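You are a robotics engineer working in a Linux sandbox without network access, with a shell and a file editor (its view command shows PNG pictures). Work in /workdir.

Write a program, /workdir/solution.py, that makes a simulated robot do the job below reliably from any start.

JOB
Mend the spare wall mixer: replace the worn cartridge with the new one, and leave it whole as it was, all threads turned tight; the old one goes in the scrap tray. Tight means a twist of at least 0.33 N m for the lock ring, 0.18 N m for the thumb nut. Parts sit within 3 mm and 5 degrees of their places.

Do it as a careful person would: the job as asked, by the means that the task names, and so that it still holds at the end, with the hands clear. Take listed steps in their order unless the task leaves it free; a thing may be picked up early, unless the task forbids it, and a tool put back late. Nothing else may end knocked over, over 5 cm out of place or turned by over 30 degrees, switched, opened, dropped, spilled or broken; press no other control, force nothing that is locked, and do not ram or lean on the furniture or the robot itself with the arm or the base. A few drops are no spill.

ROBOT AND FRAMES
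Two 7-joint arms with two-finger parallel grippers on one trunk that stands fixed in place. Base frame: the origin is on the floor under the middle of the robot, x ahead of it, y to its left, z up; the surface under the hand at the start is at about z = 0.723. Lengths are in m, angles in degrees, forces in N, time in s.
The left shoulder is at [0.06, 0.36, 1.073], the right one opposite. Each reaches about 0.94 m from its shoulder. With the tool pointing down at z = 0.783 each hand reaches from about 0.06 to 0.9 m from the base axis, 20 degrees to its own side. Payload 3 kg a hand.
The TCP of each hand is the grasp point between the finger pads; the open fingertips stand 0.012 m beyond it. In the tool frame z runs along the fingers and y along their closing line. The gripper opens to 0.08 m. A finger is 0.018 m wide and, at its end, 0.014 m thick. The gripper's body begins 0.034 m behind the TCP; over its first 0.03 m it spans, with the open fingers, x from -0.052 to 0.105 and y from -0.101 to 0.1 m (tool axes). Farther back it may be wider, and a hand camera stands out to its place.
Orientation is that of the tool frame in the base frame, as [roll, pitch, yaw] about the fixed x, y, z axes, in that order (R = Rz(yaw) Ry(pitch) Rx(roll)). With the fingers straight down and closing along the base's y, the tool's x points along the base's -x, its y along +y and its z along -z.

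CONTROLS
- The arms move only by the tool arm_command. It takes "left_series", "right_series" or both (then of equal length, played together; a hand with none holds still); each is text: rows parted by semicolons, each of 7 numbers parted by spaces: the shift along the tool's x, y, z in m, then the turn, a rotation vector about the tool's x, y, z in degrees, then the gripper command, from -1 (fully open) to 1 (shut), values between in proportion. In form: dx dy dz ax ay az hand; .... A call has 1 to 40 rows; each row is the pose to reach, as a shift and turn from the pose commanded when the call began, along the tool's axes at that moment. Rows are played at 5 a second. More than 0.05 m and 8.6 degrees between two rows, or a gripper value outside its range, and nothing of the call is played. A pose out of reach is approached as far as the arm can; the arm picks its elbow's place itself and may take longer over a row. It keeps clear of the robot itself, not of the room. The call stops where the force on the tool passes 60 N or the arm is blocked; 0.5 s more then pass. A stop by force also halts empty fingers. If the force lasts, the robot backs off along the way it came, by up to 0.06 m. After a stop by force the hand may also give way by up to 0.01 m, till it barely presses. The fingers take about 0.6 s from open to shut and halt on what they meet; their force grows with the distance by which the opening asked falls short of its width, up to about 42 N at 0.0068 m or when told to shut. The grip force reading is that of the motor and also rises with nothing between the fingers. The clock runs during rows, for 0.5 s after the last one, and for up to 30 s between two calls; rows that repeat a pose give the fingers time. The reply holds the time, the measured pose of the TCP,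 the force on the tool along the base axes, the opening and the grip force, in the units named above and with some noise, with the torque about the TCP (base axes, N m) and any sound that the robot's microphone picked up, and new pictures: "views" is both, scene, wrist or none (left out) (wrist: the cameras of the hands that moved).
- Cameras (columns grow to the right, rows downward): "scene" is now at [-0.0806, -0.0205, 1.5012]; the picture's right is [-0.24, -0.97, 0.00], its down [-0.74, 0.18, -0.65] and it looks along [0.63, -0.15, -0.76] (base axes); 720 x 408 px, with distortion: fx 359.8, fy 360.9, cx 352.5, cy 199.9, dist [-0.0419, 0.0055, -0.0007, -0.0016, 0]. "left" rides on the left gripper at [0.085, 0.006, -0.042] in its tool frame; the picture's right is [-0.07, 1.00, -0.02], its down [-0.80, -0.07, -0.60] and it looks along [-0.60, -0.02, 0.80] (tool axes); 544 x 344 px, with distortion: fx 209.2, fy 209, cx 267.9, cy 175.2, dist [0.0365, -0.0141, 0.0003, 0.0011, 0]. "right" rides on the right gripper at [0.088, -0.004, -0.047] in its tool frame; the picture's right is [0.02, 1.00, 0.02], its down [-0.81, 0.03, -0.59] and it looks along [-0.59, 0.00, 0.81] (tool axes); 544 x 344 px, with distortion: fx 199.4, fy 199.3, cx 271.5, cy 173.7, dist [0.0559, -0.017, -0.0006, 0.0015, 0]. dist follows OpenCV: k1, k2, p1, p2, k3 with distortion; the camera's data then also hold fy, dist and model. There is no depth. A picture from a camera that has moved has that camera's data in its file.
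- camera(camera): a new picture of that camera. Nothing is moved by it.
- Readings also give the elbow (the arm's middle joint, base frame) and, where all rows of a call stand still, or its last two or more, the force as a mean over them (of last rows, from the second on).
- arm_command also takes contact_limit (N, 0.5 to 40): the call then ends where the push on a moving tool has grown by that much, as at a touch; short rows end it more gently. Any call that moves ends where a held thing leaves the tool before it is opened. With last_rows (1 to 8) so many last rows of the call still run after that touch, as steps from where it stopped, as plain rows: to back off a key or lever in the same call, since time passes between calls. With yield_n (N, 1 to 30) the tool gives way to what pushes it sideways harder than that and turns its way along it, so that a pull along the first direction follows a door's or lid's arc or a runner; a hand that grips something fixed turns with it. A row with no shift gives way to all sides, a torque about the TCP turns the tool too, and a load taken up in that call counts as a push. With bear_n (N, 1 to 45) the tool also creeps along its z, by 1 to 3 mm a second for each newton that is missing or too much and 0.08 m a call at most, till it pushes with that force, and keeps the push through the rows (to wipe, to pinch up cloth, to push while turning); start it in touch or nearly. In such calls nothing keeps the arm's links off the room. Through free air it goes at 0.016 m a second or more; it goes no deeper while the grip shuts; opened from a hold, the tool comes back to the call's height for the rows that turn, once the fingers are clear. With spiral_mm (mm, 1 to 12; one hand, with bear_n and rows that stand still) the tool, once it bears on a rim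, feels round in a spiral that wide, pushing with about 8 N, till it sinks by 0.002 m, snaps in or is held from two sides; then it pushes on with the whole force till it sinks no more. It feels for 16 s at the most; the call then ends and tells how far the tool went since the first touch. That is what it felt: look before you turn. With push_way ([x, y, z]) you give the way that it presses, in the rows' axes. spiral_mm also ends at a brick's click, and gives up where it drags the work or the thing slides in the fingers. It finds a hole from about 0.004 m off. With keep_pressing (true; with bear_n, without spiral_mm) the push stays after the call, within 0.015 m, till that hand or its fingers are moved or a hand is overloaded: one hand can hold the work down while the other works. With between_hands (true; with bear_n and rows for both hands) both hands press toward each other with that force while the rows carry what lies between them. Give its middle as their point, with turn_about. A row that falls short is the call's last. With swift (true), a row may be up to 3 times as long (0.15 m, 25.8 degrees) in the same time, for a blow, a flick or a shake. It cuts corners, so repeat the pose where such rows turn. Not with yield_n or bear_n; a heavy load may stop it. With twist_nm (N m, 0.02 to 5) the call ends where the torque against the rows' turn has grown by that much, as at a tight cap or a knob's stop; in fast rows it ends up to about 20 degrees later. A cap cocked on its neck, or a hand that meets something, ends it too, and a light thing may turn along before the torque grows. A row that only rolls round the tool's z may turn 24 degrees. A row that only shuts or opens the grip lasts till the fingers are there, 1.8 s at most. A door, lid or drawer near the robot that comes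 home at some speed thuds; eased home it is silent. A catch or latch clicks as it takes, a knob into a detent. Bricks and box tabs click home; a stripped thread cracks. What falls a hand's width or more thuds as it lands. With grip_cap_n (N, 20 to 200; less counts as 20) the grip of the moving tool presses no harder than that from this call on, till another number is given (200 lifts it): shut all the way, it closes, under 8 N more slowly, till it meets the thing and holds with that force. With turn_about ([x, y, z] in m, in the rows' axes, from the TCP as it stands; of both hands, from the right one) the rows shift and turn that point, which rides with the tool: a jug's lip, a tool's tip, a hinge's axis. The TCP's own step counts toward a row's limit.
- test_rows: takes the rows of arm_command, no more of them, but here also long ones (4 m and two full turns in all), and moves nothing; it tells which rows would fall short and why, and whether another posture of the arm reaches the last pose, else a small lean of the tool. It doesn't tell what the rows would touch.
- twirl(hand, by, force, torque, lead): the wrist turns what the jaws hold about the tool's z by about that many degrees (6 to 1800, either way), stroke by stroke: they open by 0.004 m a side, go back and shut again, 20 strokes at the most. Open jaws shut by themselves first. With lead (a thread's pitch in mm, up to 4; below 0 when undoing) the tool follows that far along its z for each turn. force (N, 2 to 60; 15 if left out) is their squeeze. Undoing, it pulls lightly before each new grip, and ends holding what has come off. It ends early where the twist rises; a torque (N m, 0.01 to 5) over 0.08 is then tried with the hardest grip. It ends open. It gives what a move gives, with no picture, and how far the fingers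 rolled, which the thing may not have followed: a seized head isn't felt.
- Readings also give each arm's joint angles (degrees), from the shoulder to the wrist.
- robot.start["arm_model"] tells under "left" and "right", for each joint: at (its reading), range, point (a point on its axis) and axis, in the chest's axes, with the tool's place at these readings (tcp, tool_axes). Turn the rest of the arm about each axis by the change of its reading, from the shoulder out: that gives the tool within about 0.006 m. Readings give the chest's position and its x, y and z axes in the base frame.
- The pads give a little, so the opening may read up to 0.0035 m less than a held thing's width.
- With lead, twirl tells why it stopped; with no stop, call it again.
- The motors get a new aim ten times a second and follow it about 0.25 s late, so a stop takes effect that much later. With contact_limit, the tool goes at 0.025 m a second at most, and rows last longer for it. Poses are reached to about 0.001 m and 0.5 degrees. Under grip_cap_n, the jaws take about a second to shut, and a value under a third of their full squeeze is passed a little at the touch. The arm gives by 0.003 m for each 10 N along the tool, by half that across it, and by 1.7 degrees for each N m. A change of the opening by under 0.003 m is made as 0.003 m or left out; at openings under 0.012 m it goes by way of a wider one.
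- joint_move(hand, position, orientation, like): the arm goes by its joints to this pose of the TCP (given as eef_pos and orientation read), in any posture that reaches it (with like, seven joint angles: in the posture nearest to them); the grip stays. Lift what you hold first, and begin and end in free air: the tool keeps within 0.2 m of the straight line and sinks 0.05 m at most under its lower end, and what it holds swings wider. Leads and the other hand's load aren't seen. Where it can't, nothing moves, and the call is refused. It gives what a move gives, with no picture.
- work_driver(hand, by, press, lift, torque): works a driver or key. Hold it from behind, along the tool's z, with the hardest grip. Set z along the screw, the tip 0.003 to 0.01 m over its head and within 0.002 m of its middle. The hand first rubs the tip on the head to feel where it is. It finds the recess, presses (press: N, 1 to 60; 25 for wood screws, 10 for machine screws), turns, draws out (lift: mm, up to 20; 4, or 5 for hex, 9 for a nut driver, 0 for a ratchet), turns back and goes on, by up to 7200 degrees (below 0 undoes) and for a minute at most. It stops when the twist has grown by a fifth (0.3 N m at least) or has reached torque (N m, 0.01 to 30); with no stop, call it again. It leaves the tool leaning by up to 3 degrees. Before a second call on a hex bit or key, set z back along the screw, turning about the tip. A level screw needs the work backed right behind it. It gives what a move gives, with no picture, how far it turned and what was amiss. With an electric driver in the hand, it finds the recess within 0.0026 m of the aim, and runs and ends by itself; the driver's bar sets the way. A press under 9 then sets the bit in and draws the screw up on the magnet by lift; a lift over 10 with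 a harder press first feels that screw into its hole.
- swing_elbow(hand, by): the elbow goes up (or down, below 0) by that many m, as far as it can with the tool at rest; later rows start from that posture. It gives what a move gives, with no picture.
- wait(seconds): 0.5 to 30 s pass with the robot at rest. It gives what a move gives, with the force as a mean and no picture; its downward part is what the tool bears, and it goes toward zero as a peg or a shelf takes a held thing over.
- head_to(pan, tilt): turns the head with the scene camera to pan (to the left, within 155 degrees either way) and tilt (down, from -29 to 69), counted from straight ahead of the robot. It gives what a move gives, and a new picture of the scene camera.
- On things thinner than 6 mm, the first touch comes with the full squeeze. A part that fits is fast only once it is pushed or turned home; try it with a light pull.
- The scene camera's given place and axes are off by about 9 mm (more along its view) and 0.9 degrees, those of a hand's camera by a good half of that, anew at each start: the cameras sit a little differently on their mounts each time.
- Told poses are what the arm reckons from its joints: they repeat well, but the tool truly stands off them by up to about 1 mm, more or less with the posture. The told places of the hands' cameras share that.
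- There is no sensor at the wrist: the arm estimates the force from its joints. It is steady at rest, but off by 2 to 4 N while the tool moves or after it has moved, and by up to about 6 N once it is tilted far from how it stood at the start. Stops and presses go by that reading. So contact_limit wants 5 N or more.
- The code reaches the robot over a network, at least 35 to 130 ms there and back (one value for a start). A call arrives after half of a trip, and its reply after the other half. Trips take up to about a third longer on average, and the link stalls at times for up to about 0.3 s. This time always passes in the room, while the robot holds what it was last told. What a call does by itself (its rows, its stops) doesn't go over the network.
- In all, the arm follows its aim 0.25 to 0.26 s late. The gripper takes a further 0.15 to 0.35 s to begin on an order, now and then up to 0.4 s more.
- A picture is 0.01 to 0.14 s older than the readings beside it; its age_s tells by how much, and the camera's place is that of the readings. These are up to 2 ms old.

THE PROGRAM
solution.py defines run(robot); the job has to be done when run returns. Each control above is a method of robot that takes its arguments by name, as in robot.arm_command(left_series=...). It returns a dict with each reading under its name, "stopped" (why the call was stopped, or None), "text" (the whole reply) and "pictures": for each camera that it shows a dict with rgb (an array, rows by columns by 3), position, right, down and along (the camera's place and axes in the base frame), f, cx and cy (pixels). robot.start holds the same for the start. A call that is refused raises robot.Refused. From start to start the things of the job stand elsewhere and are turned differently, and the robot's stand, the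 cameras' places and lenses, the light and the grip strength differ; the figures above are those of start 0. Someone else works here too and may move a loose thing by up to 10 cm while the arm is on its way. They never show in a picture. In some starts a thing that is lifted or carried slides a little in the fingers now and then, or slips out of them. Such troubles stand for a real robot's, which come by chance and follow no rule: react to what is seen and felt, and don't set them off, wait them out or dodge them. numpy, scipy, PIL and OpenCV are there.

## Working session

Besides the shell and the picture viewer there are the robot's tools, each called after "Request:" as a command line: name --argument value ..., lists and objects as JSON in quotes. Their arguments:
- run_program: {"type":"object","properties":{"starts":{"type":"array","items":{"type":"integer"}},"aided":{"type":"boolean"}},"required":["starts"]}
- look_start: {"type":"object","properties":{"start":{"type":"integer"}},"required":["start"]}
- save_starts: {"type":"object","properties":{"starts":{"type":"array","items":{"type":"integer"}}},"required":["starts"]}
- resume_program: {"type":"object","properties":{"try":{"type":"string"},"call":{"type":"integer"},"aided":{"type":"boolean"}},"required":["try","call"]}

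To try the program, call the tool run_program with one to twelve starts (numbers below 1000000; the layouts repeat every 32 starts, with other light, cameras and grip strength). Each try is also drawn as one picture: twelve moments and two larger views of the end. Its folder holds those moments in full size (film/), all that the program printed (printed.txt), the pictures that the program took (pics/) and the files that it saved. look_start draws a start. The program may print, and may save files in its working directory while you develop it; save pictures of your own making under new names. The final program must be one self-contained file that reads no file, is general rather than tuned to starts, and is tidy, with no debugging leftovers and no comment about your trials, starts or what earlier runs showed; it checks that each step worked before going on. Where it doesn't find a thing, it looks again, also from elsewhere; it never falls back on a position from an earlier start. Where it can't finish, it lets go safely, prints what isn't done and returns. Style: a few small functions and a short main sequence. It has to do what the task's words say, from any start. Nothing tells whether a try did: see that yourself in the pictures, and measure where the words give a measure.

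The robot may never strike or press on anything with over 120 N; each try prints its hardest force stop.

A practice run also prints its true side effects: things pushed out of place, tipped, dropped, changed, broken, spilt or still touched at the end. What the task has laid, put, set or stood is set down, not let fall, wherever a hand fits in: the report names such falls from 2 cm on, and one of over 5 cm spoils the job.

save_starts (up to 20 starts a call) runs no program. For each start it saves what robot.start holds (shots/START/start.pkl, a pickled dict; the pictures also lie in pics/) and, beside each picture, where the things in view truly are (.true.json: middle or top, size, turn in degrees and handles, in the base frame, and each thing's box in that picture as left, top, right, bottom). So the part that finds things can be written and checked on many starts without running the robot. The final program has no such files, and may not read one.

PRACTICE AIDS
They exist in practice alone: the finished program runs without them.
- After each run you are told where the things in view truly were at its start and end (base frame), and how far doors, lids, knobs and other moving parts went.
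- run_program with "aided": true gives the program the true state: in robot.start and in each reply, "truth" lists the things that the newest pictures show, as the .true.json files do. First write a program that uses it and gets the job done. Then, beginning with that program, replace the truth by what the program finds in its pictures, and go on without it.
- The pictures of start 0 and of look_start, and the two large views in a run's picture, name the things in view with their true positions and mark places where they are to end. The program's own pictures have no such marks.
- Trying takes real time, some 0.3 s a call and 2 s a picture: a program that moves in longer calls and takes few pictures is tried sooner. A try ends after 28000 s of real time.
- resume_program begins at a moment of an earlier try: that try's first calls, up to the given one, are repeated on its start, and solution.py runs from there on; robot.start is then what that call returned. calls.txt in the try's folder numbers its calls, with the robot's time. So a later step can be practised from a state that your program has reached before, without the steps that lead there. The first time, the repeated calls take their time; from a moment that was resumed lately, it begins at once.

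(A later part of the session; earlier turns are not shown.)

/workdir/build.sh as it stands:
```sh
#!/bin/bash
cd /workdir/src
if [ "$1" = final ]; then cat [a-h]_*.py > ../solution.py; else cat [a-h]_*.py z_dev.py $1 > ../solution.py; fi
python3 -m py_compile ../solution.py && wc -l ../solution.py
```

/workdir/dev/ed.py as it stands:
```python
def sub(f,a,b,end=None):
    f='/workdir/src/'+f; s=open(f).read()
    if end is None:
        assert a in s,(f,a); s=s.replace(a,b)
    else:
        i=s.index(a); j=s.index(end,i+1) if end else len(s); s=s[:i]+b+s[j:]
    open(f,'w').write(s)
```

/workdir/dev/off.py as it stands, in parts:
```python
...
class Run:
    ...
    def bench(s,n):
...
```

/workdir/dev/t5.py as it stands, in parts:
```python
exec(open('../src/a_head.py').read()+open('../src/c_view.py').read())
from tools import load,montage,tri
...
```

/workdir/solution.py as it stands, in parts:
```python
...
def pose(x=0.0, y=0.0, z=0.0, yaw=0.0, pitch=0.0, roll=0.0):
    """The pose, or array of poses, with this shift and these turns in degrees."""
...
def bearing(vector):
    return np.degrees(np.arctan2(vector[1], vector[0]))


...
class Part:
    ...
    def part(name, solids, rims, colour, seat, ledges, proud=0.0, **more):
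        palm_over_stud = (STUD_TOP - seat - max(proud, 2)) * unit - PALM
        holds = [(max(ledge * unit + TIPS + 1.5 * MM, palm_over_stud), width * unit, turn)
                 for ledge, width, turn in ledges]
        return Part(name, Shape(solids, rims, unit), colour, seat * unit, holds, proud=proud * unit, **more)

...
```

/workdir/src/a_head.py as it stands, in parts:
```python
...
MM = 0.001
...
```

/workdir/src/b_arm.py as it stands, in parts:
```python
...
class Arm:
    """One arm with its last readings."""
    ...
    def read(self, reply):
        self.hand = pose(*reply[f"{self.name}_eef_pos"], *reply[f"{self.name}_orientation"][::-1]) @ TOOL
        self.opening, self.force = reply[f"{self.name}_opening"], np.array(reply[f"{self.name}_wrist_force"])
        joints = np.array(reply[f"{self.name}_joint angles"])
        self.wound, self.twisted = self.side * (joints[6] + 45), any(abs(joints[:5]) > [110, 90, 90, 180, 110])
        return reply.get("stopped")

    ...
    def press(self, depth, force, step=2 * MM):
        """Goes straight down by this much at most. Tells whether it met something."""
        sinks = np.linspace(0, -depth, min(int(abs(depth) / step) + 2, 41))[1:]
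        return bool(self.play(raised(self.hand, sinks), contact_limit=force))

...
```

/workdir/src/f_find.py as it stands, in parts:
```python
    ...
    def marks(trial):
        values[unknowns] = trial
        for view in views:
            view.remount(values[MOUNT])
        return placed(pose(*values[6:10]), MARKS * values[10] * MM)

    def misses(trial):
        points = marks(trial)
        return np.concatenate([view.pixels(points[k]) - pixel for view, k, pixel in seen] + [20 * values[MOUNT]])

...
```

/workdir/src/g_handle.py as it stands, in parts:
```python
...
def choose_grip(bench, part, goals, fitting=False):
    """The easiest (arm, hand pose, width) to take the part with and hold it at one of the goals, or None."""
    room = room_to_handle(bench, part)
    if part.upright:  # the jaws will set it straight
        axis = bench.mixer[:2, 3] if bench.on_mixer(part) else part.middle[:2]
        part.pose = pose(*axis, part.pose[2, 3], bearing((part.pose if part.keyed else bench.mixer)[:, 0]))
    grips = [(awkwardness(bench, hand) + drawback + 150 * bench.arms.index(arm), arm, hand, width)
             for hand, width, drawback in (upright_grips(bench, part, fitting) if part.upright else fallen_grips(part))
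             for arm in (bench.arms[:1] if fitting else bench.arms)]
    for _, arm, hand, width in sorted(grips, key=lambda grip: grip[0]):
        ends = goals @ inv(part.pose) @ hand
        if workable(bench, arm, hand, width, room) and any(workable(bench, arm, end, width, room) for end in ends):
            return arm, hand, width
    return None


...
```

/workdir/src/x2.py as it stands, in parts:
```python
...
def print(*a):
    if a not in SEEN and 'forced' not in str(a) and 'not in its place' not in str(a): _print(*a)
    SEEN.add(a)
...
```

Request:
run_program --starts '[168,179,180,182,183,184,185,186,188,190,191,192]' --aided true

```text
start 168: the program ran to its end; ended at 1431 s after 586 calls; force stops 0; side effects: none; picture: runs/054_start168/film.png
truly, at the start (base frame, m): new cartridge middle [0.697, -0.316, 0.77], turned -172.0 degrees; cover sleeve middle [0.73, -0.136, 0.826], turned -105.0 degrees; mixer lever middle [0.693, -0.126, 0.857], turned -105.0 degrees; thumb nut middle [0.73, -0.136, 0.878], turned -105.0 degrees; scrap top [0.725, -0.424, 0.733], turned -100.0 degrees; scrap tray middle [0.725, -0.424, 0.742], turned -100.0 degrees
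truly, at the end (base frame, m): new cartridge middle [0.729, -0.135, 0.839], turned -102.0 degrees; cover sleeve middle [0.731, -0.136, 0.826], turned -105.0 degrees; mixer lever middle [0.693, -0.127, 0.857], turned -104.0 degrees; thumb nut middle [0.73, -0.136, 0.878], turned -165.0 degrees; worn cartridge middle [0.72, -0.423, 0.774], turned -101.0 degrees; scrap top [0.725, -0.424, 0.733], turned -100.0 degrees
The mixer is mended, and the worn cartridge is in the scrap tray.
calls 586 time 1430.9 cpu 67

start 179: the program ran to its end; ended at 1342 s after 574 calls; force stops 0; side effects: none; picture: runs/054_start179/film.png
truly, at the start (base frame, m): new cartridge middle [0.62, -0.237, 0.755], turned -74.0 degrees; cover sleeve middle [0.728, -0.03, 0.805], turned -105.0 degrees; mixer lever middle [0.695, -0.021, 0.832], turned -105.0 degrees; thumb nut middle [0.728, -0.03, 0.852], turned 62.0 degrees; scrap top [0.652, -0.364, 0.722], turned -100.0 degrees; scrap tray middle [0.652, -0.364, 0.731], turned -100.0 degrees
truly, at the end (base frame, m): cover sleeve middle [0.727, -0.029, 0.805], turned -105.0 degrees; mixer lever middle [0.695, -0.022, 0.833], turned -103.0 degrees; thumb nut middle [0.728, -0.03, 0.851], turned 56.0 degrees; worn cartridge middle [0.649, -0.364, 0.759], turned -100.0 degrees; scrap top [0.652, -0.364, 0.722], turned -100.0 degrees
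The mixer is mended, and the worn cartridge is in the scrap tray.
calls 574 time 1341.5 cpu 64

start 180: the program ran to its end; ended at 1473 s after 642 calls; force stops 0; side effects: none; picture: runs/054_start180/film.png
truly, at the start (base frame, m): new cartridge middle [0.772, -0.027, 0.753], turned -1.0 degrees; cover sleeve middle [0.73, 0.141, 0.806], turned -98.0 degrees; mixer lever middle [0.694, 0.146, 0.834], turned -98.0 degrees; thumb nut middle [0.73, 0.141, 0.854], turned 22.0 degrees; scrap top [0.743, -0.117, 0.718], turned -47.0 degrees; scrap tray middle [0.743, -0.117, 0.728], turned -47.0 degrees
truly, at the end (base frame, m): cover sleeve middle [0.731, 0.141, 0.805], turned -98.0 degrees; mixer lever middle [0.695, 0.146, 0.834], turned -99.0 degrees; thumb nut middle [0.73, 0.141, 0.854], turned 81.0 degrees; worn cartridge middle [0.737, -0.114, 0.757], turned -106.0 degrees; scrap top [0.743, -0.118, 0.718], turned -47.0 degrees
The mixer is mended, and the worn cartridge is in the scrap tray.
calls 642 time 1473.4 cpu 75

start 182: the program ran to its end; ended at 1563 s after 663 calls; force stops 0; side effects: none; picture: runs/054_start182/film.png
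truly, at the start (base frame, m): new cartridge middle [0.787, -0.174, 0.752], turned 101.0 degrees; cover sleeve middle [0.743, 0.025, 0.803], turned -99.0 degrees; mixer lever middle [0.708, 0.03, 0.832], turned -99.0 degrees; thumb nut middle [0.743, 0.025, 0.851], turned -99.0 degrees; scrap top [0.702, -0.318, 0.718], turned -108.0 degrees; scrap tray middle [0.702, -0.318, 0.728], turned -108.0 degrees
truly, at the end (base frame, m): cover sleeve middle [0.743, 0.025, 0.803], turned -99.0 degrees; mixer lever middle [0.708, 0.029, 0.832], turned -98.0 degrees; thumb nut middle [0.743, 0.025, 0.851], turned 146.0 degrees; worn cartridge middle [0.697, -0.318, 0.756], turned -93.0 degrees; scrap top [0.702, -0.318, 0.718], turned -108.0 degrees
The mixer is mended, and the worn cartridge is in the scrap tray.
calls 663 time 1562.6 cpu 70

start 183: the program ran to its end; ended at 1575 s after 661 calls; force stops 0; side effects: none; picture: runs/054_start183/film.png
truly, at the start (base frame, m): new cartridge middle [0.791, -0.183, 0.756], turned -166.0 degrees; cover sleeve middle [0.734, 0.081, 0.806], turned -95.0 degrees; mixer lever middle [0.7, 0.084, 0.832], turned -95.0 degrees; thumb nut middle [0.734, 0.081, 0.853], turned 16.0 degrees; scrap top [0.621, -0.107, 0.723], turned 98.0 degrees; scrap tray middle [0.621, -0.107, 0.732], turned 98.0 degrees
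truly, at the end (base frame, m): cover sleeve middle [0.734, 0.081, 0.806], turned -95.0 degrees; mixer lever middle [0.7, 0.084, 0.833], turned -95.0 degrees; thumb nut middle [0.734, 0.081, 0.852], turned 49.0 degrees; worn cartridge middle [0.617, -0.107, 0.76], turned -97.0 degrees; scrap top [0.621, -0.107, 0.723], turned 98.0 degrees
Setback: the jaws did not close on the new cartridge.
The mixer is mended, and the worn cartridge is in the scrap tray.
calls 661 time 1575.0 cpu 70

start 184: the program ran to its end; ended at 1593 s after 667 calls; force stops 0; side effects: none; picture: runs/054_start184/film.png
truly, at the start (base frame, m): new cartridge middle [0.657, 0.033, 0.764], turned -43.0 degrees; cover sleeve middle [0.772, 0.154, 0.813], turned -94.0 degrees; mixer lever middle [0.738, 0.156, 0.838], turned -94.0 degrees; thumb nut middle [0.772, 0.154, 0.859], turned 57.0 degrees; scrap top [0.788, -0.1, 0.731], turned 53.0 degrees; scrap tray middle [0.788, -0.1, 0.741], turned 53.0 degrees
truly, at the end (base frame, m): cover sleeve middle [0.772, 0.154, 0.813], turned -93.0 degrees; mixer lever middle [0.739, 0.156, 0.84], turned -95.0 degrees; thumb nut middle [0.772, 0.154, 0.858], turned 81.0 degrees; worn cartridge middle [0.781, -0.098, 0.767], turned -95.0 degrees; scrap top [0.788, -0.101, 0.731], turned 53.0 degrees
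Setback: the part slipped out of the fingers.
Setback: the part slipped out of the fingers.
The mixer is mended, and the worn cartridge is in the scrap tray.
calls 667 time 1593.4 cpu 83

start 185: the program ran to its end; ended at 1258 s after 580 calls; force stops 0; side effects: none; picture: runs/054_start185/film.png
truly, at the start (base frame, m): new cartridge middle [0.626, -0.218, 0.747], turned -156.0 degrees; cover sleeve middle [0.651, -0.023, 0.795], turned -101.0 degrees; mixer lever middle [0.618, -0.016, 0.822], turned -101.0 degrees; thumb nut middle [0.651, -0.023, 0.841], turned 99.0 degrees; scrap top [0.499, -0.191, 0.715], turned -177.0 degrees; scrap tray middle [0.499, -0.191, 0.724], turned -177.0 degrees
truly, at the end (base frame, m): new cartridge middle [0.65, -0.022, 0.806], turned -100.0 degrees; cover sleeve middle [0.651, -0.022, 0.795], turned -100.0 degrees; mixer lever middle [0.619, -0.016, 0.822], turned -101.0 degrees; thumb nut middle [0.651, -0.023, 0.84], turned -94.0 degrees; worn cartridge middle [0.496, -0.192, 0.751], turned -103.0 degrees; scrap top [0.499, -0.191, 0.715], turned -177.0 degrees
Setback: the part slipped out of the fingers.
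The mixer is mended, and the worn cartridge is in the scrap tray.
calls 580 time 1258.1 cpu 65

start 186: the program ran to its end; ended at 1533 s after 666 calls; force stops 0; side effects: none; picture: runs/054_start186/film.png
truly, at the start (base frame, m): new cartridge middle [0.764, 0.061, 0.771], turned 20.0 degrees; cover sleeve middle [0.615, 0.178, 0.826], turned -88.0 degrees; mixer lever middle [0.577, 0.177, 0.856], turned -88.0 degrees; thumb nut middle [0.615, 0.178, 0.878], turned 178.0 degrees; scrap top [0.62, -0.163, 0.733], turned -91.0 degrees; scrap tray middle [0.62, -0.163, 0.743], turned -91.0 degrees
truly, at the end (base frame, m): cover sleeve middle [0.615, 0.178, 0.826], turned -88.0 degrees; mixer lever middle [0.577, 0.175, 0.857], turned -86.0 degrees; thumb nut middle [0.615, 0.178, 0.877], turned 141.0 degrees; worn cartridge middle [0.617, -0.163, 0.774], turned -91.0 degrees; scrap top [0.62, -0.163, 0.733], turned -91.0 degrees
Setback: the part slipped out of the fingers.
The mixer is mended, and the worn cartridge is in the scrap tray.
calls 666 time 1533.4 cpu 103

start 188: the program ran to its end; ended at 1535 s after 666 calls; force stops 0; side effects: none; picture: runs/054_start188/film.png
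truly, at the start (base frame, m): new cartridge middle [0.774, -0.18, 0.749], turned 163.0 degrees; cover sleeve middle [0.696, 0.009, 0.8], turned -96.0 degrees; mixer lever middle [0.661, 0.012, 0.827], turned -96.0 degrees; thumb nut middle [0.696, 0.009, 0.849], turned 1.0 degrees; scrap top [0.651, -0.323, 0.715], turned -99.0 degrees; scrap tray middle [0.651, -0.323, 0.725], turned -99.0 degrees
truly, at the end (base frame, m): cover sleeve middle [0.696, 0.009, 0.8], turned -97.0 degrees; mixer lever middle [0.662, 0.011, 0.828], turned -95.0 degrees; thumb nut middle [0.696, 0.009, 0.848], turned -35.0 degrees; worn cartridge middle [0.643, -0.322, 0.753], turned -99.0 degrees; scrap top [0.651, -0.323, 0.715], turned -99.0 degrees
The mixer is mended, and the worn cartridge is in the scrap tray.
calls 666 time 1535.2 cpu 82

start 190: the program ran to its end; ended at 1391 s after 630 calls; force stops 0; side effects: none; picture: runs/054_start190/film.png
truly, at the start (base frame, m): new cartridge middle [0.583, 0.063, 0.764], turned 33.0 degrees; cover sleeve middle [0.719, 0.261, 0.816], turned -77.0 degrees; mixer lever middle [0.685, 0.254, 0.843], turned -77.0 degrees; thumb nut middle [0.719, 0.261, 0.865], turned -69.0 degrees; scrap top [0.805, -0.004, 0.73], turned 56.0 degrees
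truly, at the end (base frame, m): cover sleeve middle [0.72, 0.262, 0.816], turned -75.0 degrees; mixer lever middle [0.686, 0.253, 0.845], turned -77.0 degrees; thumb nut middle [0.719, 0.261, 0.864], turned 135.0 degrees; worn cartridge middle [0.8, -0.003, 0.768], turned -94.0 degrees; scrap top [0.805, -0.004, 0.73], turned 56.0 degrees
The mixer is mended, and the worn cartridge is in the scrap tray.
calls 630 time 1390.8 cpu 80

start 191: the program ran to its end; ended at 1596 s after 723 calls; force stops 0; side effects: none; picture: runs/054_start191/film.png
truly, at the start (base frame, m): new cartridge middle [0.747, -0.013, 0.756], turned -103.0 degrees; cover sleeve middle [0.662, 0.155, 0.807], turned -93.0 degrees; mixer lever middle [0.626, 0.157, 0.833], turned -93.0 degrees; thumb nut middle [0.662, 0.155, 0.855], turned 36.0 degrees; scrap top [0.634, -0.156, 0.722], turned -75.0 degrees; scrap tray middle [0.634, -0.156, 0.732], turned -75.0 degrees
truly, at the end (base frame, m): cover sleeve middle [0.662, 0.155, 0.807], turned -121.0 degrees; mixer lever middle [0.627, 0.156, 0.834], turned -93.0 degrees; thumb nut middle [0.662, 0.155, 0.853], turned -74.0 degrees; worn cartridge middle [0.632, -0.157, 0.76], turned -90.0 degrees; scrap top [0.634, -0.156, 0.722], turned -75.0 degrees
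Setback: the part slipped out of the fingers.
Setback: the part slipped out of the fingers.
Setback: the part slipped out of the fingers.
The mixer is mended, and the worn cartridge is in the scrap tray.
calls 723 time 1596.0 cpu 108

start 192: the program ran to its end; ended at 1388 s after 614 calls; force stops 0; side effects: none; picture: runs/054_start192/film.png
truly, at the start (base frame, m): new cartridge middle [0.553, -0.01, 0.76], turned -176.0 degrees; cover sleeve middle [0.647, 0.049, 0.81], turned -96.0 degrees; mixer lever middle [0.612, 0.053, 0.837], turned -96.0 degrees; thumb nut middle [0.647, 0.049, 0.857], turned 34.0 degrees; scrap top [0.615, -0.297, 0.727], turned -96.0 degrees; scrap tray middle [0.615, -0.297, 0.737], turned -96.0 degrees
truly, at the end (base frame, m): cover sleeve middle [0.647, 0.049, 0.81], turned -96.0 degrees; mixer lever middle [0.613, 0.052, 0.838], turned -95.0 degrees; thumb nut middle [0.647, 0.049, 0.856], turned 64.0 degrees; worn cartridge middle [0.611, -0.297, 0.764], turned -125.0 degrees; scrap top [0.615, -0.298, 0.727], turned -96.0 degrees
The mixer is mended, and the worn cartridge is in the scrap tray.
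calls 614 time 1387.6 cpu 69
```

```bash
cd /workdir; grep -n '!! grasp' runs/054_start183/log.txt; n=$(grep '!! grasp' runs/054_start183/log.txt | awk '{print $1}' | head -1); W=190 dev/lg 054_start183 $((n-10)) $((n+25)); grep -c "did not close" runs/0[45]*/log.txt | grep -v ":0"
```

```text
139: 324  749.9   !! grasp the jaws did not close on the new cartridge
 315 735.6 FIT new cartridge x3 0.46 at [80.4 -259.8 -1.4 -72.7 0. 0. ] tilt 0 TRUE@315 [80.3 -258. 0.6] yaw -71 tilt 0 
 315 735.6 FIT new cartridge x3 0.42 at [80.4 -259.8 -1.5 18.1 0. 0. ] tilt 0 TRUE@315 [80.3 -258. 0.6] yaw -71 tilt 0 
 315 735.6 FIT new cartridge x3 0.45 at [80.4 -259.8 -1.5 -162.6 0. 0. ] tilt 0 TRUE@315 [80.3 -258. 0.6] yaw -71 tilt 0 
 315 735.6 FIT new cartridge x3 0.38 at [80.5 -259.8 -1.5 149.9 0. 0. ] tilt 0 TRUE@315 [80.3 -258. 0.6] yaw -71 tilt 0 
 315 735.6 FIT new cartridge x3 0.46 at [80.4 -259.8 -1.4 -72.3 0. 0. ] tilt 0 TRUE@315 [80.3 -258. 0.6] yaw -71 tilt 0 
 315 735.6 measure -> MEASURED new cartridge [80.4 -259.8 -1.4 -72.3 0. 0. ] tilt 0 TRUE@315 [80.3 -258. 0.6] yaw -71 tilt 0 (3s)
 315 735.6 choose_grip -> None 
 315 735.6 park new cartridge
 315 735.6 choose_grip -> right [80.4 -259.8 46. 2.7 0. 0. ] w 17.2 
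 318 740.8 FIT new cartridge x1 0.55 at [80.6 -258.9 -1.4 -72.3 0. 0. ] tilt 0 TRUE@318 [80.3 -258. 0.6] yaw -71 tilt 0 
 320 746.6 . {10} z 45.5 open 37.2 F [-0.8, 2.1, 0.6] 
 324 749.9 !! grasp the jaws did not close on the new cartridge
 324 749.9 !! park the jaws did not close on the new cartridge
 324 749.9 !! fit the jaws did not close on the new cartridge
 326 752.0 . {6} z 44.5 open 33.1 F [-0.4, 2.5, -0.7] 
 330 757.5 fit new cartridge
 337 769.4 FIT new cartridge x3 0.45 at [80.7 -260.1 -1.6 -75.5 0. 0. ] tilt 0 TRUE@337 [79.3 -259.1 0.6] yaw -74 tilt 0 
 337 769.4 FIT new cartridge x3 0.42 at [80.7 -260.1 -1.6 14.2 0. 0. ] tilt 0 TRUE@337 [79.3 -259.1 0.6] yaw -74 tilt 0 
 337 769.4 FIT new cartridge x3 0.45 at [80.6 -260.1 -1.7 -161.6 0. 0. ] tilt 0 TRUE@337 [79.3 -259.1 0.6] yaw -74 tilt 0 
 337 769.4 FIT new cartridge x3 0.39 at [80.7 -260.2 -1.6 93.3 0. 0. ] tilt 0 TRUE@337 [79.3 -259.1 0.6] yaw -74 tilt 0 
 337 769.4 FIT new cartridge x3 0.45 at [80.7 -260.1 -1.6 -75.6 0. 0. ] tilt 0 TRUE@337 [79.3 -259.1 0.6] yaw -74 tilt 0 
 337 769.4 measure -> MEASURED new cartridge [80.7 -260.1 -1.6 -75.6 0. 0. ] tilt 0 TRUE@337 [79.3 -259.1 0.6] yaw -74 tilt 0 (3s)
 337 769.4 choose_grip -> None 
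 337 769.4 park new cartridge
 337 769.4 choose_grip -> right [80.7 -260.1 56. 14.4 -10. 0. ] w 8.1 
 340 774.6 FIT new cartridge x1 0.53 at [80.2 -259.8 -1.6 -75.6 0. 0. ] tilt 0 TRUE@340 [79.3 -259.1 0.6] yaw -74 tilt 0 
 342 779.3 . {10} z 56.2 open 28.5 F [-1.3, 1.5, 0.5] 
 346 782.8 grasp -> opening 7.6 
 346 782.8 set_down [-240. -180. 0. 0. 0. 0.]
 349 794.9 . {6} z 57.2 open 7.6 F [-1.7, 0.7, 0.7] TOUCH
runs/052_start155/log.txt:12
runs/053_start178/log.txt:2
runs/054_start183/log.txt:3
```

```bash
cd /workdir/dev; cat > e.py <<'E'
from ed import sub
sub('g_handle.py', """        part.pose = pose(*axis, part.pose[2, 3], bearing((part.pose if part.keyed else bench.mixer)[:, 0]))
""", """        foot = max(part.pose[2, 3], bench.mixer[2, 3])
        part.pose = pose(*axis, foot, bearing((part.pose if part.keyed else bench.mixer)[:, 0]))
""")
E
python3 e.py; cd ..; ./build.sh final; awk 'length>120{print FILENAME": "FNR": "length}' solution.py; python3 -m pyflakes solution.py 2>&1 | head; grep -n -i "truth\|debug\|trial\b\|start [0-9]\|open(\|pickle\|earlier" solution.py; tail -5 solution.py | cat -A | tail -3; grep -n "#" solution.py | cut -c1-170 | head -60
```

```text
1354 ../solution.py
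solution.py: 148: 121
python3.13: No module named pyflakes
712:    def marks(trial):
713:        values[unknowns] = trial
718:    def misses(trial):
719:        points = marks(trial)
        give_up(bench, trouble)$
    with suppress(Trouble):$
        persist(withdraw, bench, tries=2)$
28:# ---------------------------------------------------------------- geometry
143:# ---------------------------------------------------------------- arms
145:TOOL = np.diag([-1.0, 1.0, -1.0, 1.0])  # the tool's frame in the hand's, and the other way round
147:ARM_FOLDED, ARM_LENGTH = 0.32, 0.77  # from the shoulder to the wrist, with some to spare
148:ELBOW_BACK, UPPER_ARM = 0.59, 0.37  # the elbow's place on the hand's z with the wrist bent right back; the room it needs
163:        self.holding = self.sag = 0.0  # the width that the jaws shut on, and how far that part has slid down
285:# ---------------------------------------------------------------- pictures
409:# ---------------------------------------------------------------- the mixer's make
411:# Lengths are in mm for a mixer of the usual size; the cameras measure the size of this one.
412:MARKS = np.array([[0, 46.35, 55], [0, -46.35, 55],  # the hot and the cold dot, then the board's screws
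436:    seat: float  # the height of its foot in the whole mixer
437:    holds: list  # ways to grip it: TCP over its foot, width, degrees between like grips; the first is for fitting
438:    keyed: bool = False  # whether it fits only one way round
439:    proud: float = 0.0  # how far over its seat it rests until it is screwed or pushed home
440:    thread: tuple = None  # pitch in mm, and the torque that counts as tight
441:    pose: np.ndarray = None  # None while it is not known where or how it lies
442:    trace: np.ndarray = None  # where to look for it first then
493:# ---------------------------------------------------------------- the work place
497:LANE = block((-100, -100), (-140, 140), (0, 0))  # kept free before the board, to carry parts along
508:        self.mixer = self.tray = self.held = self.grip = None  # grip: the held part's pose in the hand
660:# ---------------------------------------------------------------- finding things
662:MOUNT, PLACE, EVERYTHING = slice(0, 6), slice(6, 9), slice(0, 11)  # the unknowns of fit_mixer
663:ROUGH_TABLE, TABLE_FRONT = 0.723, 0.32  # about how high the table is, and how near it may come
846:    top = max(heights.max(), heights.min() + 0.8 * part.shape.points[:, 2].max())  # it may be standing after all
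890:# ---------------------------------------------------------------- handling parts
892:PLAY = 20 * MM  # how much wider than a part the jaws open
893:PUSH_FIT = 49  # N to push the cartridge home or pull it out
934:    if part.upright:  # the jaws will set it straight
997:    if bench.on_mixer(part) and hand[2, 3] < bench.palm_on_stud + MM:  # a shallow grip: feel how deep it can be
1014:        if arm.opening < 0.75 * width:  # the fingers slid off
1050:        arm.press(arm.hand[2, 3] - start[2, 3] + 2 * MM, 6)  # strips off a light part that clings to a pad
1143:    level, tips = pose(yaw=part.heading), [(80, 0), (75, 0), (75, 8), (70, 8), (65, 8)]  # degrees, mm over the table
1170:# ---------------------------------------------------------------- the job
1172:RING_DRAG = 2  # degrees by which the lock ring takes the cartridge along within the play of its key
1260:        if stopped and not reached:  # the fingers slid up or off
1267:    for _ in range(2):  # a thread that was stopped in full swing gives a little more
```

```bash
cd /workdir/dev; cat > e.py <<'E'
from ed import sub
sub('b_arm.py', "# the elbow's place on the hand's z with the wrist bent right back; the room it needs", "# the elbow's place on the hand's z with the wrist fully bent; the room it needs")
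sub('f_find.py', """    def marks(trial):
        values[unknowns] = trial
""", """    def marks(guess):
        values[unknowns] = guess
""")
sub('f_find.py', """    def misses(trial):
        points = marks(trial)
""", """    def misses(guess):
        points = marks(guess)
""")
sub('c_view.py', "trials", "samples")
E
python3 e.py; cd ..; ./build.sh final; awk 'length>120{print FILENAME": "FNR": "length}' solution.py; python3 - <<'E'
import ast,re,collections
s=open('/workdir/solution.py').read(); t=ast.parse(s)
words=collections.Counter(re.findall(r'\w+',s))
for n in ast.walk(t):
    if isinstance(n,(ast.FunctionDef,ast.ClassDef)) and words[n.name]<2: print('unused',n.name)
    if isinstance(n,ast.Name) and isinstance(n.ctx,ast.Store) and words[n.id]<2: print('unused var',n.id)
    if isinstance(n,ast.alias) and words[(n.asname or n.name)]<2: print('unused imp',n.name)
    if isinstance(n,ast.FunctionDef):
        st={m.id for m in ast.walk(n) if isinstance(m,ast.Name) and isinstance(m.ctx,ast.Store)}|{a.arg for a in n.args.args}
        ld={m.id for m in ast.walk(n) if isinstance(m,ast.Name) and isinstance(m.ctx,ast.Load)}
        if st-ld-{'_','self'}: print(n.name,st-ld)
        if n.end_lineno-n.lineno>22: print('long',n.name,n.end_lineno-n.lineno)
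E
cp solution.py dev/final_v2.py
```

```text
1354 ../solution.py
long fit_mixer 24
```

Request:
run_program --starts '[312,313,314,315,316,317,318,319,320,321,322,323]'

```text
start 312: the program ran to its end; ended at 1512 s after 623 calls; force stops 0; side effects: none; picture: runs/055_start312/film.png
truly, at the start (base frame, m): new cartridge middle [0.657, 0.033, 0.764], turned -43.0 degrees; cover sleeve middle [0.772, 0.154, 0.813], turned -94.0 degrees; mixer lever middle [0.738, 0.156, 0.838], turned -94.0 degrees; thumb nut middle [0.772, 0.154, 0.859], turned 57.0 degrees; scrap top [0.788, -0.1, 0.731], turned 53.0 degrees; scrap tray middle [0.788, -0.1, 0.741], turned 53.0 degrees
truly, at the end (base frame, m): cover sleeve middle [0.772, 0.153, 0.813], turned -94.0 degrees; mixer lever middle [0.739, 0.154, 0.84], turned -91.0 degrees; thumb nut middle [0.772, 0.154, 0.858], turned 84.0 degrees; worn cartridge middle [0.782, -0.097, 0.767], turned -96.0 degrees; scrap top [0.788, -0.1, 0.731], turned 53.0 degrees
The mixer is mended, and the worn cartridge is in the scrap tray.

start 313: the program ran to its end; ended at 1280 s after 561 calls; force stops 0; side effects: none; picture: runs/055_start313/film.png
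truly, at the start (base frame, m): new cartridge middle [0.626, -0.218, 0.747], turned -156.0 degrees; cover sleeve middle [0.651, -0.023, 0.795], turned -101.0 degrees; mixer lever middle [0.618, -0.016, 0.822], turned -101.0 degrees; thumb nut middle [0.651, -0.023, 0.841], turned 99.0 degrees; scrap top [0.499, -0.191, 0.715], turned -177.0 degrees; scrap tray middle [0.499, -0.191, 0.724], turned -177.0 degrees
truly, at the end (base frame, m): new cartridge middle [0.65, -0.022, 0.806], turned -100.0 degrees; cover sleeve middle [0.651, -0.023, 0.795], turned -102.0 degrees; mixer lever middle [0.619, -0.017, 0.822], turned -100.0 degrees; thumb nut middle [0.651, -0.023, 0.84], turned -71.0 degrees; worn cartridge middle [0.498, -0.191, 0.751], turned -102.0 degrees; scrap top [0.499, -0.191, 0.715], turned -177.0 degrees
The mixer is mended, and the worn cartridge is in the scrap tray.

start 314: the program ran to its end; ended at 1339 s after 588 calls; force stops 0; side effects: none; picture: runs/055_start314/film.png
truly, at the start (base frame, m): new cartridge middle [0.764, 0.061, 0.771], turned 20.0 degrees; cover sleeve middle [0.615, 0.178, 0.826], turned -88.0 degrees; mixer lever middle [0.577, 0.177, 0.856], turned -88.0 degrees; thumb nut middle [0.615, 0.178, 0.878], turned 178.0 degrees; scrap top [0.62, -0.163, 0.733], turned -91.0 degrees; scrap tray middle [0.62, -0.163, 0.743], turned -91.0 degrees
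truly, at the end (base frame, m): cover sleeve middle [0.615, 0.177, 0.826], turned -88.0 degrees; mixer lever middle [0.578, 0.176, 0.857], turned -88.0 degrees; thumb nut middle [0.615, 0.178, 0.877], turned 135.0 degrees; worn cartridge middle [0.616, -0.163, 0.774], turned -92.0 degrees; scrap top [0.62, -0.163, 0.733], turned -91.0 degrees
The mixer is mended, and the worn cartridge is in the scrap tray.

start 315: the program ran to its end; ended at 1483 s after 620 calls; force stops 0; side effects: none; picture: runs/055_start315/film.png
truly, at the start (base frame, m): new cartridge middle [0.588, 0.009, 0.757], turned -158.0 degrees; cover sleeve middle [0.711, 0.145, 0.813], turned -96.0 degrees; mixer lever middle [0.672, 0.148, 0.843], turned -96.0 degrees; thumb nut middle [0.711, 0.145, 0.866], turned 107.0 degrees; scrap top [0.743, -0.104, 0.72], turned 168.0 degrees; scrap tray middle [0.743, -0.104, 0.729], turned 168.0 degrees
truly, at the end (base frame, m): cover sleeve middle [0.711, 0.145, 0.813], turned -96.0 degrees; mixer lever middle [0.673, 0.147, 0.844], turned -95.0 degrees; thumb nut middle [0.711, 0.145, 0.865], turned 82.0 degrees; worn cartridge middle [0.736, -0.103, 0.761], turned -102.0 degrees; scrap top [0.743, -0.104, 0.72], turned 168.0 degrees
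The mixer is mended, and the worn cartridge is in the scrap tray.

start 316: the program ran to its end; ended at 1602 s after 719 calls; force stops 5, the hardest at 87 N; side effects: none; picture: runs/055_start316/film.png
truly, at the start (base frame, m): new cartridge middle [0.774, -0.18, 0.749], turned 163.0 degrees; cover sleeve middle [0.696, 0.009, 0.8], turned -96.0 degrees; mixer lever middle [0.661, 0.012, 0.827], turned -96.0 degrees; thumb nut middle [0.696, 0.009, 0.849], turned 1.0 degrees; scrap top [0.651, -0.323, 0.715], turned -99.0 degrees; scrap tray middle [0.651, -0.323, 0.725], turned -99.0 degrees
truly, at the end (base frame, m): cover sleeve middle [0.696, 0.008, 0.8], turned -96.0 degrees; mixer lever middle [0.662, 0.012, 0.828], turned -96.0 degrees; thumb nut middle [0.696, 0.009, 0.848], turned -151.0 degrees; worn cartridge middle [0.642, -0.321, 0.753], turned -100.0 degrees; scrap top [0.652, -0.324, 0.715], turned -99.0 degrees
Setback: the thumb nut did not come away.
Setback: something stopped the left arm.
Setback: something stopped the left arm.
Setback: something stopped the left arm.
Setback: something stopped the left arm.
Setback: the part slipped out of the fingers.
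Setback: the part slipped out of the fingers.
The mixer is mended, and the worn cartridge is in the scrap tray.

start 317: the program ran to its end; ended at 1444 s after 609 calls; force stops 0; side effects: none; picture: runs/055_start317/film.png
truly, at the start (base frame, m): new cartridge middle [0.564, 0.012, 0.765], turned -147.0 degrees; cover sleeve middle [0.715, 0.097, 0.815], turned -94.0 degrees; mixer lever middle [0.681, 0.099, 0.841], turned -94.0 degrees; thumb nut middle [0.715, 0.097, 0.862], turned -30.0 degrees; scrap top [0.707, -0.245, 0.732], turned -86.0 degrees; scrap tray middle [0.707, -0.245, 0.742], turned -86.0 degrees
truly, at the end (base frame, m): cover sleeve middle [0.715, 0.097, 0.815], turned -93.0 degrees; mixer lever middle [0.681, 0.099, 0.843], turned -94.0 degrees; thumb nut middle [0.715, 0.097, 0.861], turned 27.0 degrees; worn cartridge middle [0.697, -0.243, 0.769], turned -116.0 degrees; scrap top [0.707, -0.245, 0.732], turned -86.0 degrees
The mixer is mended, and the worn cartridge is in the scrap tray.

start 318: the program ran to its end; ended at 1376 s after 833 calls; force stops 0; side effects: none; picture: runs/055_start318/film.png
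truly, at the start (base frame, m): new cartridge middle [0.583, 0.063, 0.764], turned 33.0 degrees; cover sleeve middle [0.719, 0.262, 0.816], turned -77.0 degrees; mixer lever middle [0.685, 0.254, 0.843], turned -77.0 degrees; thumb nut middle [0.719, 0.262, 0.865], turned -69.0 degrees; scrap top [0.805, -0.004, 0.73], turned 56.0 degrees
truly, at the end (base frame, m): new cartridge middle [0.583, 0.063, 0.764], turned 33.0 degrees; cover sleeve middle [0.5, 0.418, 0.743], turned -77.0 degrees; mixer lever middle [0.472, 0.287, 0.737], turned -77.0 degrees; lock ring middle [0.533, 0.179, 0.74], turned -77.0 degrees; thumb nut middle [0.632, 0.472, 0.735], turned -67.0 degrees; worn cartridge middle [0.797, -0.004, 0.768], turned -94.0 degrees; scrap top [0.805, -0.004, 0.73], turned 56.0 degrees
Setback: the marks on the mixer do not show.
Setback: the marks on the mixer do not show.
Setback: the marks on the mixer do not show.
Setback: the marks on the mixer do not show.
Setback: the marks on the mixer do not show.
Setback: the marks on the mixer do not show.
Setback: the marks on the mixer do not show.
Setback: the marks on the mixer do not show.
Setback: the marks on the mixer do not show.
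Setback: the marks on the mixer do not show.
Setback: the marks on the mixer do not show.
The mixer is not mended: the marks on the mixer do not show.
The thumb nut is not in its place.
The lever is not in its place.
The cover sleeve is not in its place.
The lock ring is not in its place.
The new cartridge is not in its place.

start 319: the program ran to its end; ended at 1338 s after 576 calls; force stops 0; side effects: none; picture: runs/055_start319/film.png
truly, at the start (base frame, m): new cartridge middle [0.747, -0.013, 0.756], turned -103.0 degrees; cover sleeve middle [0.662, 0.155, 0.807], turned -93.0 degrees; mixer lever middle [0.626, 0.157, 0.833], turned -93.0 degrees; thumb nut middle [0.662, 0.155, 0.855], turned 36.0 degrees; scrap top [0.634, -0.156, 0.722], turned -75.0 degrees; scrap tray middle [0.634, -0.156, 0.732], turned -75.0 degrees
truly, at the end (base frame, m): cover sleeve middle [0.662, 0.155, 0.807], turned -94.0 degrees; mixer lever middle [0.627, 0.156, 0.834], turned -91.0 degrees; thumb nut middle [0.662, 0.155, 0.853], turned -68.0 degrees; worn cartridge middle [0.631, -0.158, 0.76], turned -90.0 degrees; scrap top [0.634, -0.156, 0.722], turned -75.0 degrees
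The mixer is mended, and the worn cartridge is in the scrap tray.

start 320: the program ran to its end; ended at 1385 s after 611 calls; force stops 0; side effects: none; picture: runs/055_start320/film.png
truly, at the start (base frame, m): new cartridge middle [0.553, -0.01, 0.76], turned -176.0 degrees; cover sleeve middle [0.647, 0.049, 0.81], turned -96.0 degrees; mixer lever middle [0.612, 0.053, 0.837], turned -96.0 degrees; thumb nut middle [0.647, 0.049, 0.857], turned 34.0 degrees; scrap top [0.615, -0.297, 0.727], turned -96.0 degrees; scrap tray middle [0.615, -0.297, 0.737], turned -96.0 degrees
truly, at the end (base frame, m): cover sleeve middle [0.647, 0.049, 0.81], turned -96.0 degrees; mixer lever middle [0.613, 0.052, 0.838], turned -95.0 degrees; thumb nut middle [0.647, 0.049, 0.856], turned 121.0 degrees; worn cartridge middle [0.609, -0.297, 0.764], turned -126.0 degrees; scrap top [0.615, -0.297, 0.727], turned -96.0 degrees
The mixer is mended, and the worn cartridge is in the scrap tray.

start 321: the program ran to its end; ended at 1561 s after 676 calls; force stops 0; side effects: none; picture: runs/055_start321/film.png
truly, at the start (base frame, m): new cartridge middle [0.764, -0.144, 0.767], turned -176.0 degrees; cover sleeve middle [0.711, 0.023, 0.823], turned -102.0 degrees; mixer lever middle [0.674, 0.031, 0.852], turned -102.0 degrees; thumb nut middle [0.711, 0.023, 0.876], turned 26.0 degrees; scrap top [0.588, -0.141, 0.73], turned 125.0 degrees; scrap tray middle [0.588, -0.141, 0.74], turned 125.0 degrees
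truly, at the end (base frame, m): cover sleeve middle [0.712, 0.023, 0.823], turned -101.0 degrees; mixer lever middle [0.674, 0.03, 0.854], turned -101.0 degrees; thumb nut middle [0.711, 0.023, 0.874], turned -158.0 degrees; worn cartridge middle [0.585, -0.141, 0.771], turned -99.0 degrees; scrap top [0.588, -0.141, 0.73], turned 125.0 degrees
Setback: the part slipped out of the fingers.
The mixer is mended, and the worn cartridge is in the scrap tray.

start 322: the program ran to its end; ended at 1506 s after 649 calls; force stops 0; side effects: none; picture: runs/055_start322/film.png
truly, at the start (base frame, m): new cartridge middle [0.681, -0.104, 0.763], turned -5.0 degrees; cover sleeve middle [0.674, 0.071, 0.813], turned -95.0 degrees; mixer lever middle [0.64, 0.074, 0.84], turned -95.0 degrees; thumb nut middle [0.674, 0.071, 0.859], turned -95.0 degrees; scrap top [0.649, -0.271, 0.73], turned -97.0 degrees; scrap tray middle [0.649, -0.271, 0.739], turned -97.0 degrees
truly, at the end (base frame, m): cover sleeve middle [0.675, 0.07, 0.813], turned -95.0 degrees; mixer lever middle [0.641, 0.073, 0.84], turned -93.0 degrees; thumb nut middle [0.674, 0.071, 0.859], turned 161.0 degrees; worn cartridge middle [0.643, -0.27, 0.767], turned -127.0 degrees; scrap top [0.649, -0.271, 0.73], turned -97.0 degrees
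The mixer is mended, and the worn cartridge is in the scrap tray.

start 323: the program ran to its end; ended at 1366 s after 587 calls; force stops 0; side effects: none; picture: runs/055_start323/film.png
truly, at the start (base frame, m): new cartridge middle [0.632, -0.002, 0.764], turned 5.0 degrees; cover sleeve middle [0.619, 0.199, 0.813], turned -81.0 degrees; mixer lever middle [0.585, 0.193, 0.839], turned -81.0 degrees; thumb nut middle [0.619, 0.199, 0.859], turned 157.0 degrees; scrap top [0.685, -0.131, 0.731], turned -77.0 degrees; scrap tray middle [0.685, -0.131, 0.74], turned -77.0 degrees; leaflet middle [0.871, 0.304, 0.855], turned -87.0 degrees
truly, at the end (base frame, m): cover sleeve middle [0.619, 0.198, 0.813], turned -81.0 degrees; mixer lever middle [0.586, 0.193, 0.84], turned -81.0 degrees; thumb nut middle [0.619, 0.199, 0.858], turned -9.0 degrees; worn cartridge middle [0.68, -0.131, 0.767], turned -92.0 degrees; scrap top [0.685, -0.131, 0.731], turned -77.0 degrees
The mixer is mended, and the worn cartridge is in the scrap tray.
```

```bash
cd /workdir; ls runs/055_start316 | head; head -3 runs/055_start316/calls.txt | cut -c1-300; grep -n -i "stop" runs/055_start316/calls.txt | head -30 | cut -c1-260
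```

```text
calls.txt
film
film.png
pics
printed.txt
solution.py
1 2.9 s arm_command
2 4.8 s arm_command
3 4.9 s camera
```

```bash
cd /workdir; ./build.sh
```

```text
1468 ../solution.py
```

Request:
run_program --starts '[316,318]' --aided true

```text
start 316: the program ran to its end; ended at 1600 s after 741 calls; force stops 0; side effects: none; picture: runs/056_start316/film.png
truly, at the start (base frame, m): new cartridge middle [0.774, -0.18, 0.749], turned 163.0 degrees; cover sleeve middle [0.696, 0.009, 0.8], turned -96.0 degrees; mixer lever middle [0.661, 0.012, 0.827], turned -96.0 degrees; thumb nut middle [0.696, 0.009, 0.849], turned 1.0 degrees; scrap top [0.651, -0.323, 0.715], turned -99.0 degrees; scrap tray middle [0.651, -0.323, 0.725], turned -99.0 degrees
truly, at the end (base frame, m): cover sleeve middle [0.697, 0.008, 0.8], turned -96.0 degrees; mixer lever middle [0.662, 0.012, 0.828], turned -97.0 degrees; thumb nut middle [0.696, 0.009, 0.848], turned -33.0 degrees; worn cartridge middle [0.649, -0.325, 0.753], turned -99.0 degrees; scrap top [0.651, -0.323, 0.715], turned -99.0 degrees
Setback: the part slipped out of the fingers.
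The mixer is mended, and the worn cartridge is in the scrap tray.
calls 741 time 1600.4 cpu 87

start 318: the program ran to its end; ended at 1374 s after 831 calls; force stops 0; side effects: none; picture: runs/056_start318/film.png
truly, at the start (base frame, m): new cartridge middle [0.583, 0.063, 0.764], turned 33.0 degrees; cover sleeve middle [0.719, 0.262, 0.816], turned -77.0 degrees; mixer lever middle [0.685, 0.254, 0.843], turned -77.0 degrees; thumb nut middle [0.719, 0.262, 0.865], turned -69.0 degrees; scrap top [0.805, -0.004, 0.73], turned 56.0 degrees
truly, at the end (base frame, m): new cartridge middle [0.583, 0.063, 0.764], turned 33.0 degrees; cover sleeve middle [0.5, 0.416, 0.743], turned -77.0 degrees; mixer lever middle [0.471, 0.288, 0.737], turned -77.0 degrees; lock ring middle [0.534, 0.178, 0.74], turned -79.0 degrees; thumb nut middle [0.632, 0.472, 0.735], turned -69.0 degrees; worn cartridge middle [0.8, -0.003, 0.768], turned -96.0 degrees; scrap top [0.805, -0.004, 0.73], turned 56.0 degrees
Setback: the marks on the mixer do not show.
Setback: the marks on the mixer do not show.
Setback: the marks on the mixer do not show.
Setback: the marks on the mixer do not show.
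Setback: the marks on the mixer do not show.
Setback: the marks on the mixer do not show.
Setback: the marks on the mixer do not show.
Setback: the marks on the mixer do not show.
Setback: the marks on the mixer do not show.
Setback: the marks on the mixer do not show.
Setback: the marks on the mixer do not show.
The mixer is not mended: the marks on the mixer do not show.
The thumb nut is not in its place.
The lever is not in its place.
The cover sleeve is not in its place.
The lock ring is not in its place.
The new cartridge is not in its place.
calls 831 time 1374.5 cpu 50
```

```bash
cd /workdir; n=$(grep '!!' runs/056_start318/log.txt | awk '{print $1}' | head -1); echo $n; W=190 dev/lg 056_start318 0 75 | grep -v "^ *[0-9]* [0-9.]* \. " ; W=190 dev/lg 056_start318 $((n-60)) $((n+50)) | grep -v "^ *[0-9]* [0-9.]* \. "; sed -n 60,150p runs/055_start316/calls.txt | awk '{printf "%s:%s:%s ", $1,$2,substr($4,1,3)}'
```

```text
277
 27 36.8 fit_mixer -> True [719.0, 262.36, 726.76, 12.74] s 1.042 mount [1. -2.2 3.3 9.2 0.7 8.1] 
 29 41.1 spot_tray -> [800. 0.5 726.8 -34.6] true [[0.805, -0.004, 0.74], 56.0] 
 29 41.1 search new cartridge
 40 56.2 FIT new cartridge x3 0.40 at [-176.9 -162.4 0.1 -154.8 0. 0. ] tilt 0 TRUE@40 [-176.6 -164.5 -0.8] yaw 110 tilt 0 
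 40 56.2 FIT new cartridge x3 0.40 at [-176.5 -162.5 0.2 -154.5 0.5 0.2] tilt 0 TRUE@40 [-176.6 -164.5 -0.8] yaw 110 tilt 0 
 40 56.2 FIT new cartridge x3 0.42 at [-176.9 -162.4 0.2 114.4 0. 0. ] tilt 0 TRUE@40 [-176.6 -164.5 -0.8] yaw 110 tilt 0 
 40 56.2 FIT new cartridge x3 0.42 at [-176.6 -162.5 0.3 114.2 0.2 -0.4] tilt 0 TRUE@40 [-176.6 -164.5 -0.8] yaw 110 tilt 0 
 40 56.2 FIT new cartridge x3 0.39 at [-176.9 -162.4 0.2 -65.5 0. 0. ] tilt 0 TRUE@40 [-176.6 -164.5 -0.8] yaw 110 tilt 0 
 40 56.2 FIT new cartridge x3 0.39 at [-176.5 -162.3 0.3 -65.9 0. 0.6] tilt 1 TRUE@40 [-176.6 -164.5 -0.8] yaw 110 tilt 0 
 40 56.2 FIT new cartridge x3 0.34 at [-176.8 -162.4 -0.2 45.6 0. 0. ] tilt 0 TRUE@40 [-176.6 -164.5 -0.8] yaw 110 tilt 0 
 40 56.2 FIT new cartridge x3 0.40 at [-176.6 -162.4 0.3 25.2 -0.5 -0.1] tilt 1 TRUE@40 [-176.6 -164.5 -0.8] yaw 110 tilt 0 
 40 56.2 FIT new cartridge x3 0.42 at [-176.9 -162.4 0.2 114.4 0. 0. ] tilt 0 TRUE@40 [-176.6 -164.5 -0.8] yaw 110 tilt 0 
 40 56.2 measure -> MEASURED new cartridge [-176.9 -162.4 0.2 114.4 0. 0. ] tilt 0 TRUE@40 [-176.6 -164.5 -0.8] yaw 110 tilt 0 (7s)
 40 56.2 take_off thumb nut
 48 76.8 FIT thumb nut x3 0.53 at [-0.4 0.2 128.8 0. 0.2 0.6] tilt 1 TRUE@48 [-0.1 -0.3 129.2] yaw 8 tilt 0 
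 48 76.8 measure -> MEASURED thumb nut [-0.4 0.2 128.8 0. 0.2 0.6] tilt 1 TRUE@48 [-0.1 -0.3 129.2] yaw 8 tilt 0 
 48 76.8 park thumb nut
 48 76.8 choose_grip -> left [0. -0. 145.4 -0. 0. 0. ] w 24.0 
 56 86.9 grasp -> opening 23.0 
 68 178.3 set_down [-40. 220. 0. -0. 0. 0.]
 224 532.3 grasp -> opening 8.3 
 233 539.3 push 123.4 1,-1,-4 | 126.8 1,-1,-4 | 131.2 0,-0,-4 | 134.2 2,-1,-5 | 137.7 0,-1,-3 | 139.7 -0,-0,-2 | 142.5 -0,-0,-3 | 144.0 -0,0,-2 | 144.9 -0,0,-1
 234 540.2 set_down [21.3 -275.9 4. -17.7 0. 0. ]
 246 564.7 spot_tray -> [800.5 -1.1 726.8 -34.4] true [[0.805, -0.004, 0.74], 56.0] 
 277 602.6 fit_mixer -> False [719.0, 262.36, 726.76, 12.74] s 1.042 mount None 
 277 602.6 !! measure the marks on the mixer do not show
 277 602.6 !! scrap the marks on the mixer do not show
 283 610.0 scrap worn cartridge
 292 624.6 spot_tray -> [801.8 -3.6 726.8 -34.2] true [[0.805, -0.004, 0.74], 56.0] 
 323 662.5 fit_mixer -> False [719.0, 262.36, 726.76, 12.74] s 1.042 mount None 
 323 662.5 !! measure the marks on the mixer do not show
 323 662.5 !! scrap the marks on the mixer do not show
60:76.2:cam 61:77.7:arm 62:77.8:cam 63:80.7:arm 64:83.2:arm 65:83.9:arm 66:84.0:cam 67:88.9:arm 68:89.7:arm 69:89.7:cam 70:92.8:arm 71:92.8:cam 72:101.6:arm 73:104.5:arm 74:106.0:joi 75:108.4:arm 76:109.1:arm 77:112.2:arm 78:113.7:joi 79:116.7:arm 80:116.7:cam 81:121.7:arm 82:122.8:arm 83:122.8:cam 84:125.8:arm 85:125.8:cam 86:127.7:arm 87:128.5:arm 88:129.6:arm 89:132.0:arm 90:132.7:arm 91:134.5:arm 92:135.9:arm 93:137.2:arm 94:138.5:arm 95:139.9:arm 96:141.4:arm 97:142.9:arm 98:144.3:arm 99:146.7:arm 100:147.6:arm 101:148.6:arm 102:150.1:arm 103:151.2:arm 104:152.8:arm 105:155.4:arm 106:155.5:cam 107:160.4:arm 108:161.6:arm 109:161.6:cam 110:164.9:arm 111:164.9:cam 112:166.8:arm 113:167.6:arm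 114:168.7:arm 115:171.0:arm 116:171.8:arm 117:172.5:arm 118:173.3:arm 119:175.1:arm 120:176.8:arm 121:177.6:arm 122:207.0:twi 123:207.8:arm 124:208.9:arm 125:210.5:arm 126:211.2:arm 127:265.7:twi 128:266.4:arm 129:267.1:arm 130:267.9:arm 131:269.2:arm 132:270.8:arm 133:271.5:arm 134:301.1:twi 135:301.8:arm 136:302.5:arm 137:303.7:arm 138:305.0:arm 139:306.0:arm 140:311.1:arm 141:315.2:arm 142:317.8:arm 143:318.7:arm 144:319.7:arm 145:320.9:arm 146:322.4:arm 147:323.8:arm 148:325.1:arm 149:328.1:arm 150:328.1:cam 
```

```bash
cd /workdir; cat > src/x1.py <<'E'

def run(robot):
    arm = Arm(robot, "left"); arm.gap = 0
    def show(t, r=None): print(t, r, (arm.hand[:3, 3] * 1000).round(1), arm.force, arm.opening)
    show('start')
    show('press6', arm.press(-6 * MM, 10))
    show('press', arm.press(-7 * MM, 25, 4 * MM))
E
./build.sh x1.py
```

```text
1475 ../solution.py
```

Request:
resume_program --try "055_start316" --call 137 --aided true

```text
start 316: the program ran to its end; ended at 306 s after 2 calls; force stops 5, the hardest at 87 N; side effects: mx nut is still touched; picture: runs/057_start316/film.png
truly, at the start (base frame, m): new cartridge middle [0.774, -0.18, 0.749], turned 163.0 degrees; cover sleeve middle [0.696, 0.009, 0.8], turned -96.0 degrees; mixer lever middle [0.661, 0.012, 0.827], turned -96.0 degrees; thumb nut middle [0.696, 0.009, 0.849], turned 1.0 degrees; scrap top [0.651, -0.323, 0.715], turned -99.0 degrees; scrap tray middle [0.651, -0.323, 0.725], turned -99.0 degrees
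truly, at the end (base frame, m): new cartridge middle [0.774, -0.18, 0.749], turned 163.0 degrees; cover sleeve middle [0.696, 0.009, 0.8], turned -96.0 degrees; mixer lever middle [0.661, 0.013, 0.827], turned -96.0 degrees; thumb nut middle [0.696, 0.009, 0.865], turned -112.0 degrees; worn cartridge middle [0.694, 0.009, 0.812], turned -96.0 degrees; scrap top [0.651, -0.323, 0.715], turned -99.0 degrees; leaflet middle [1.046, -0.068, 0.842], turned -94.0 degrees; scrap tray middle [0.651, -0.323, 0.725], turned -99.0 degrees
start None [695.7   8.5 856.2] [-0.2 -0.8  0.9] 0.0235
press6 False [695.6   8.5 861.9] [ 1.1 -0.8  0. ] 0.0235
press False [695.6   8.5 869.6] [ 1.   1.  -0.3] 0.0235
```

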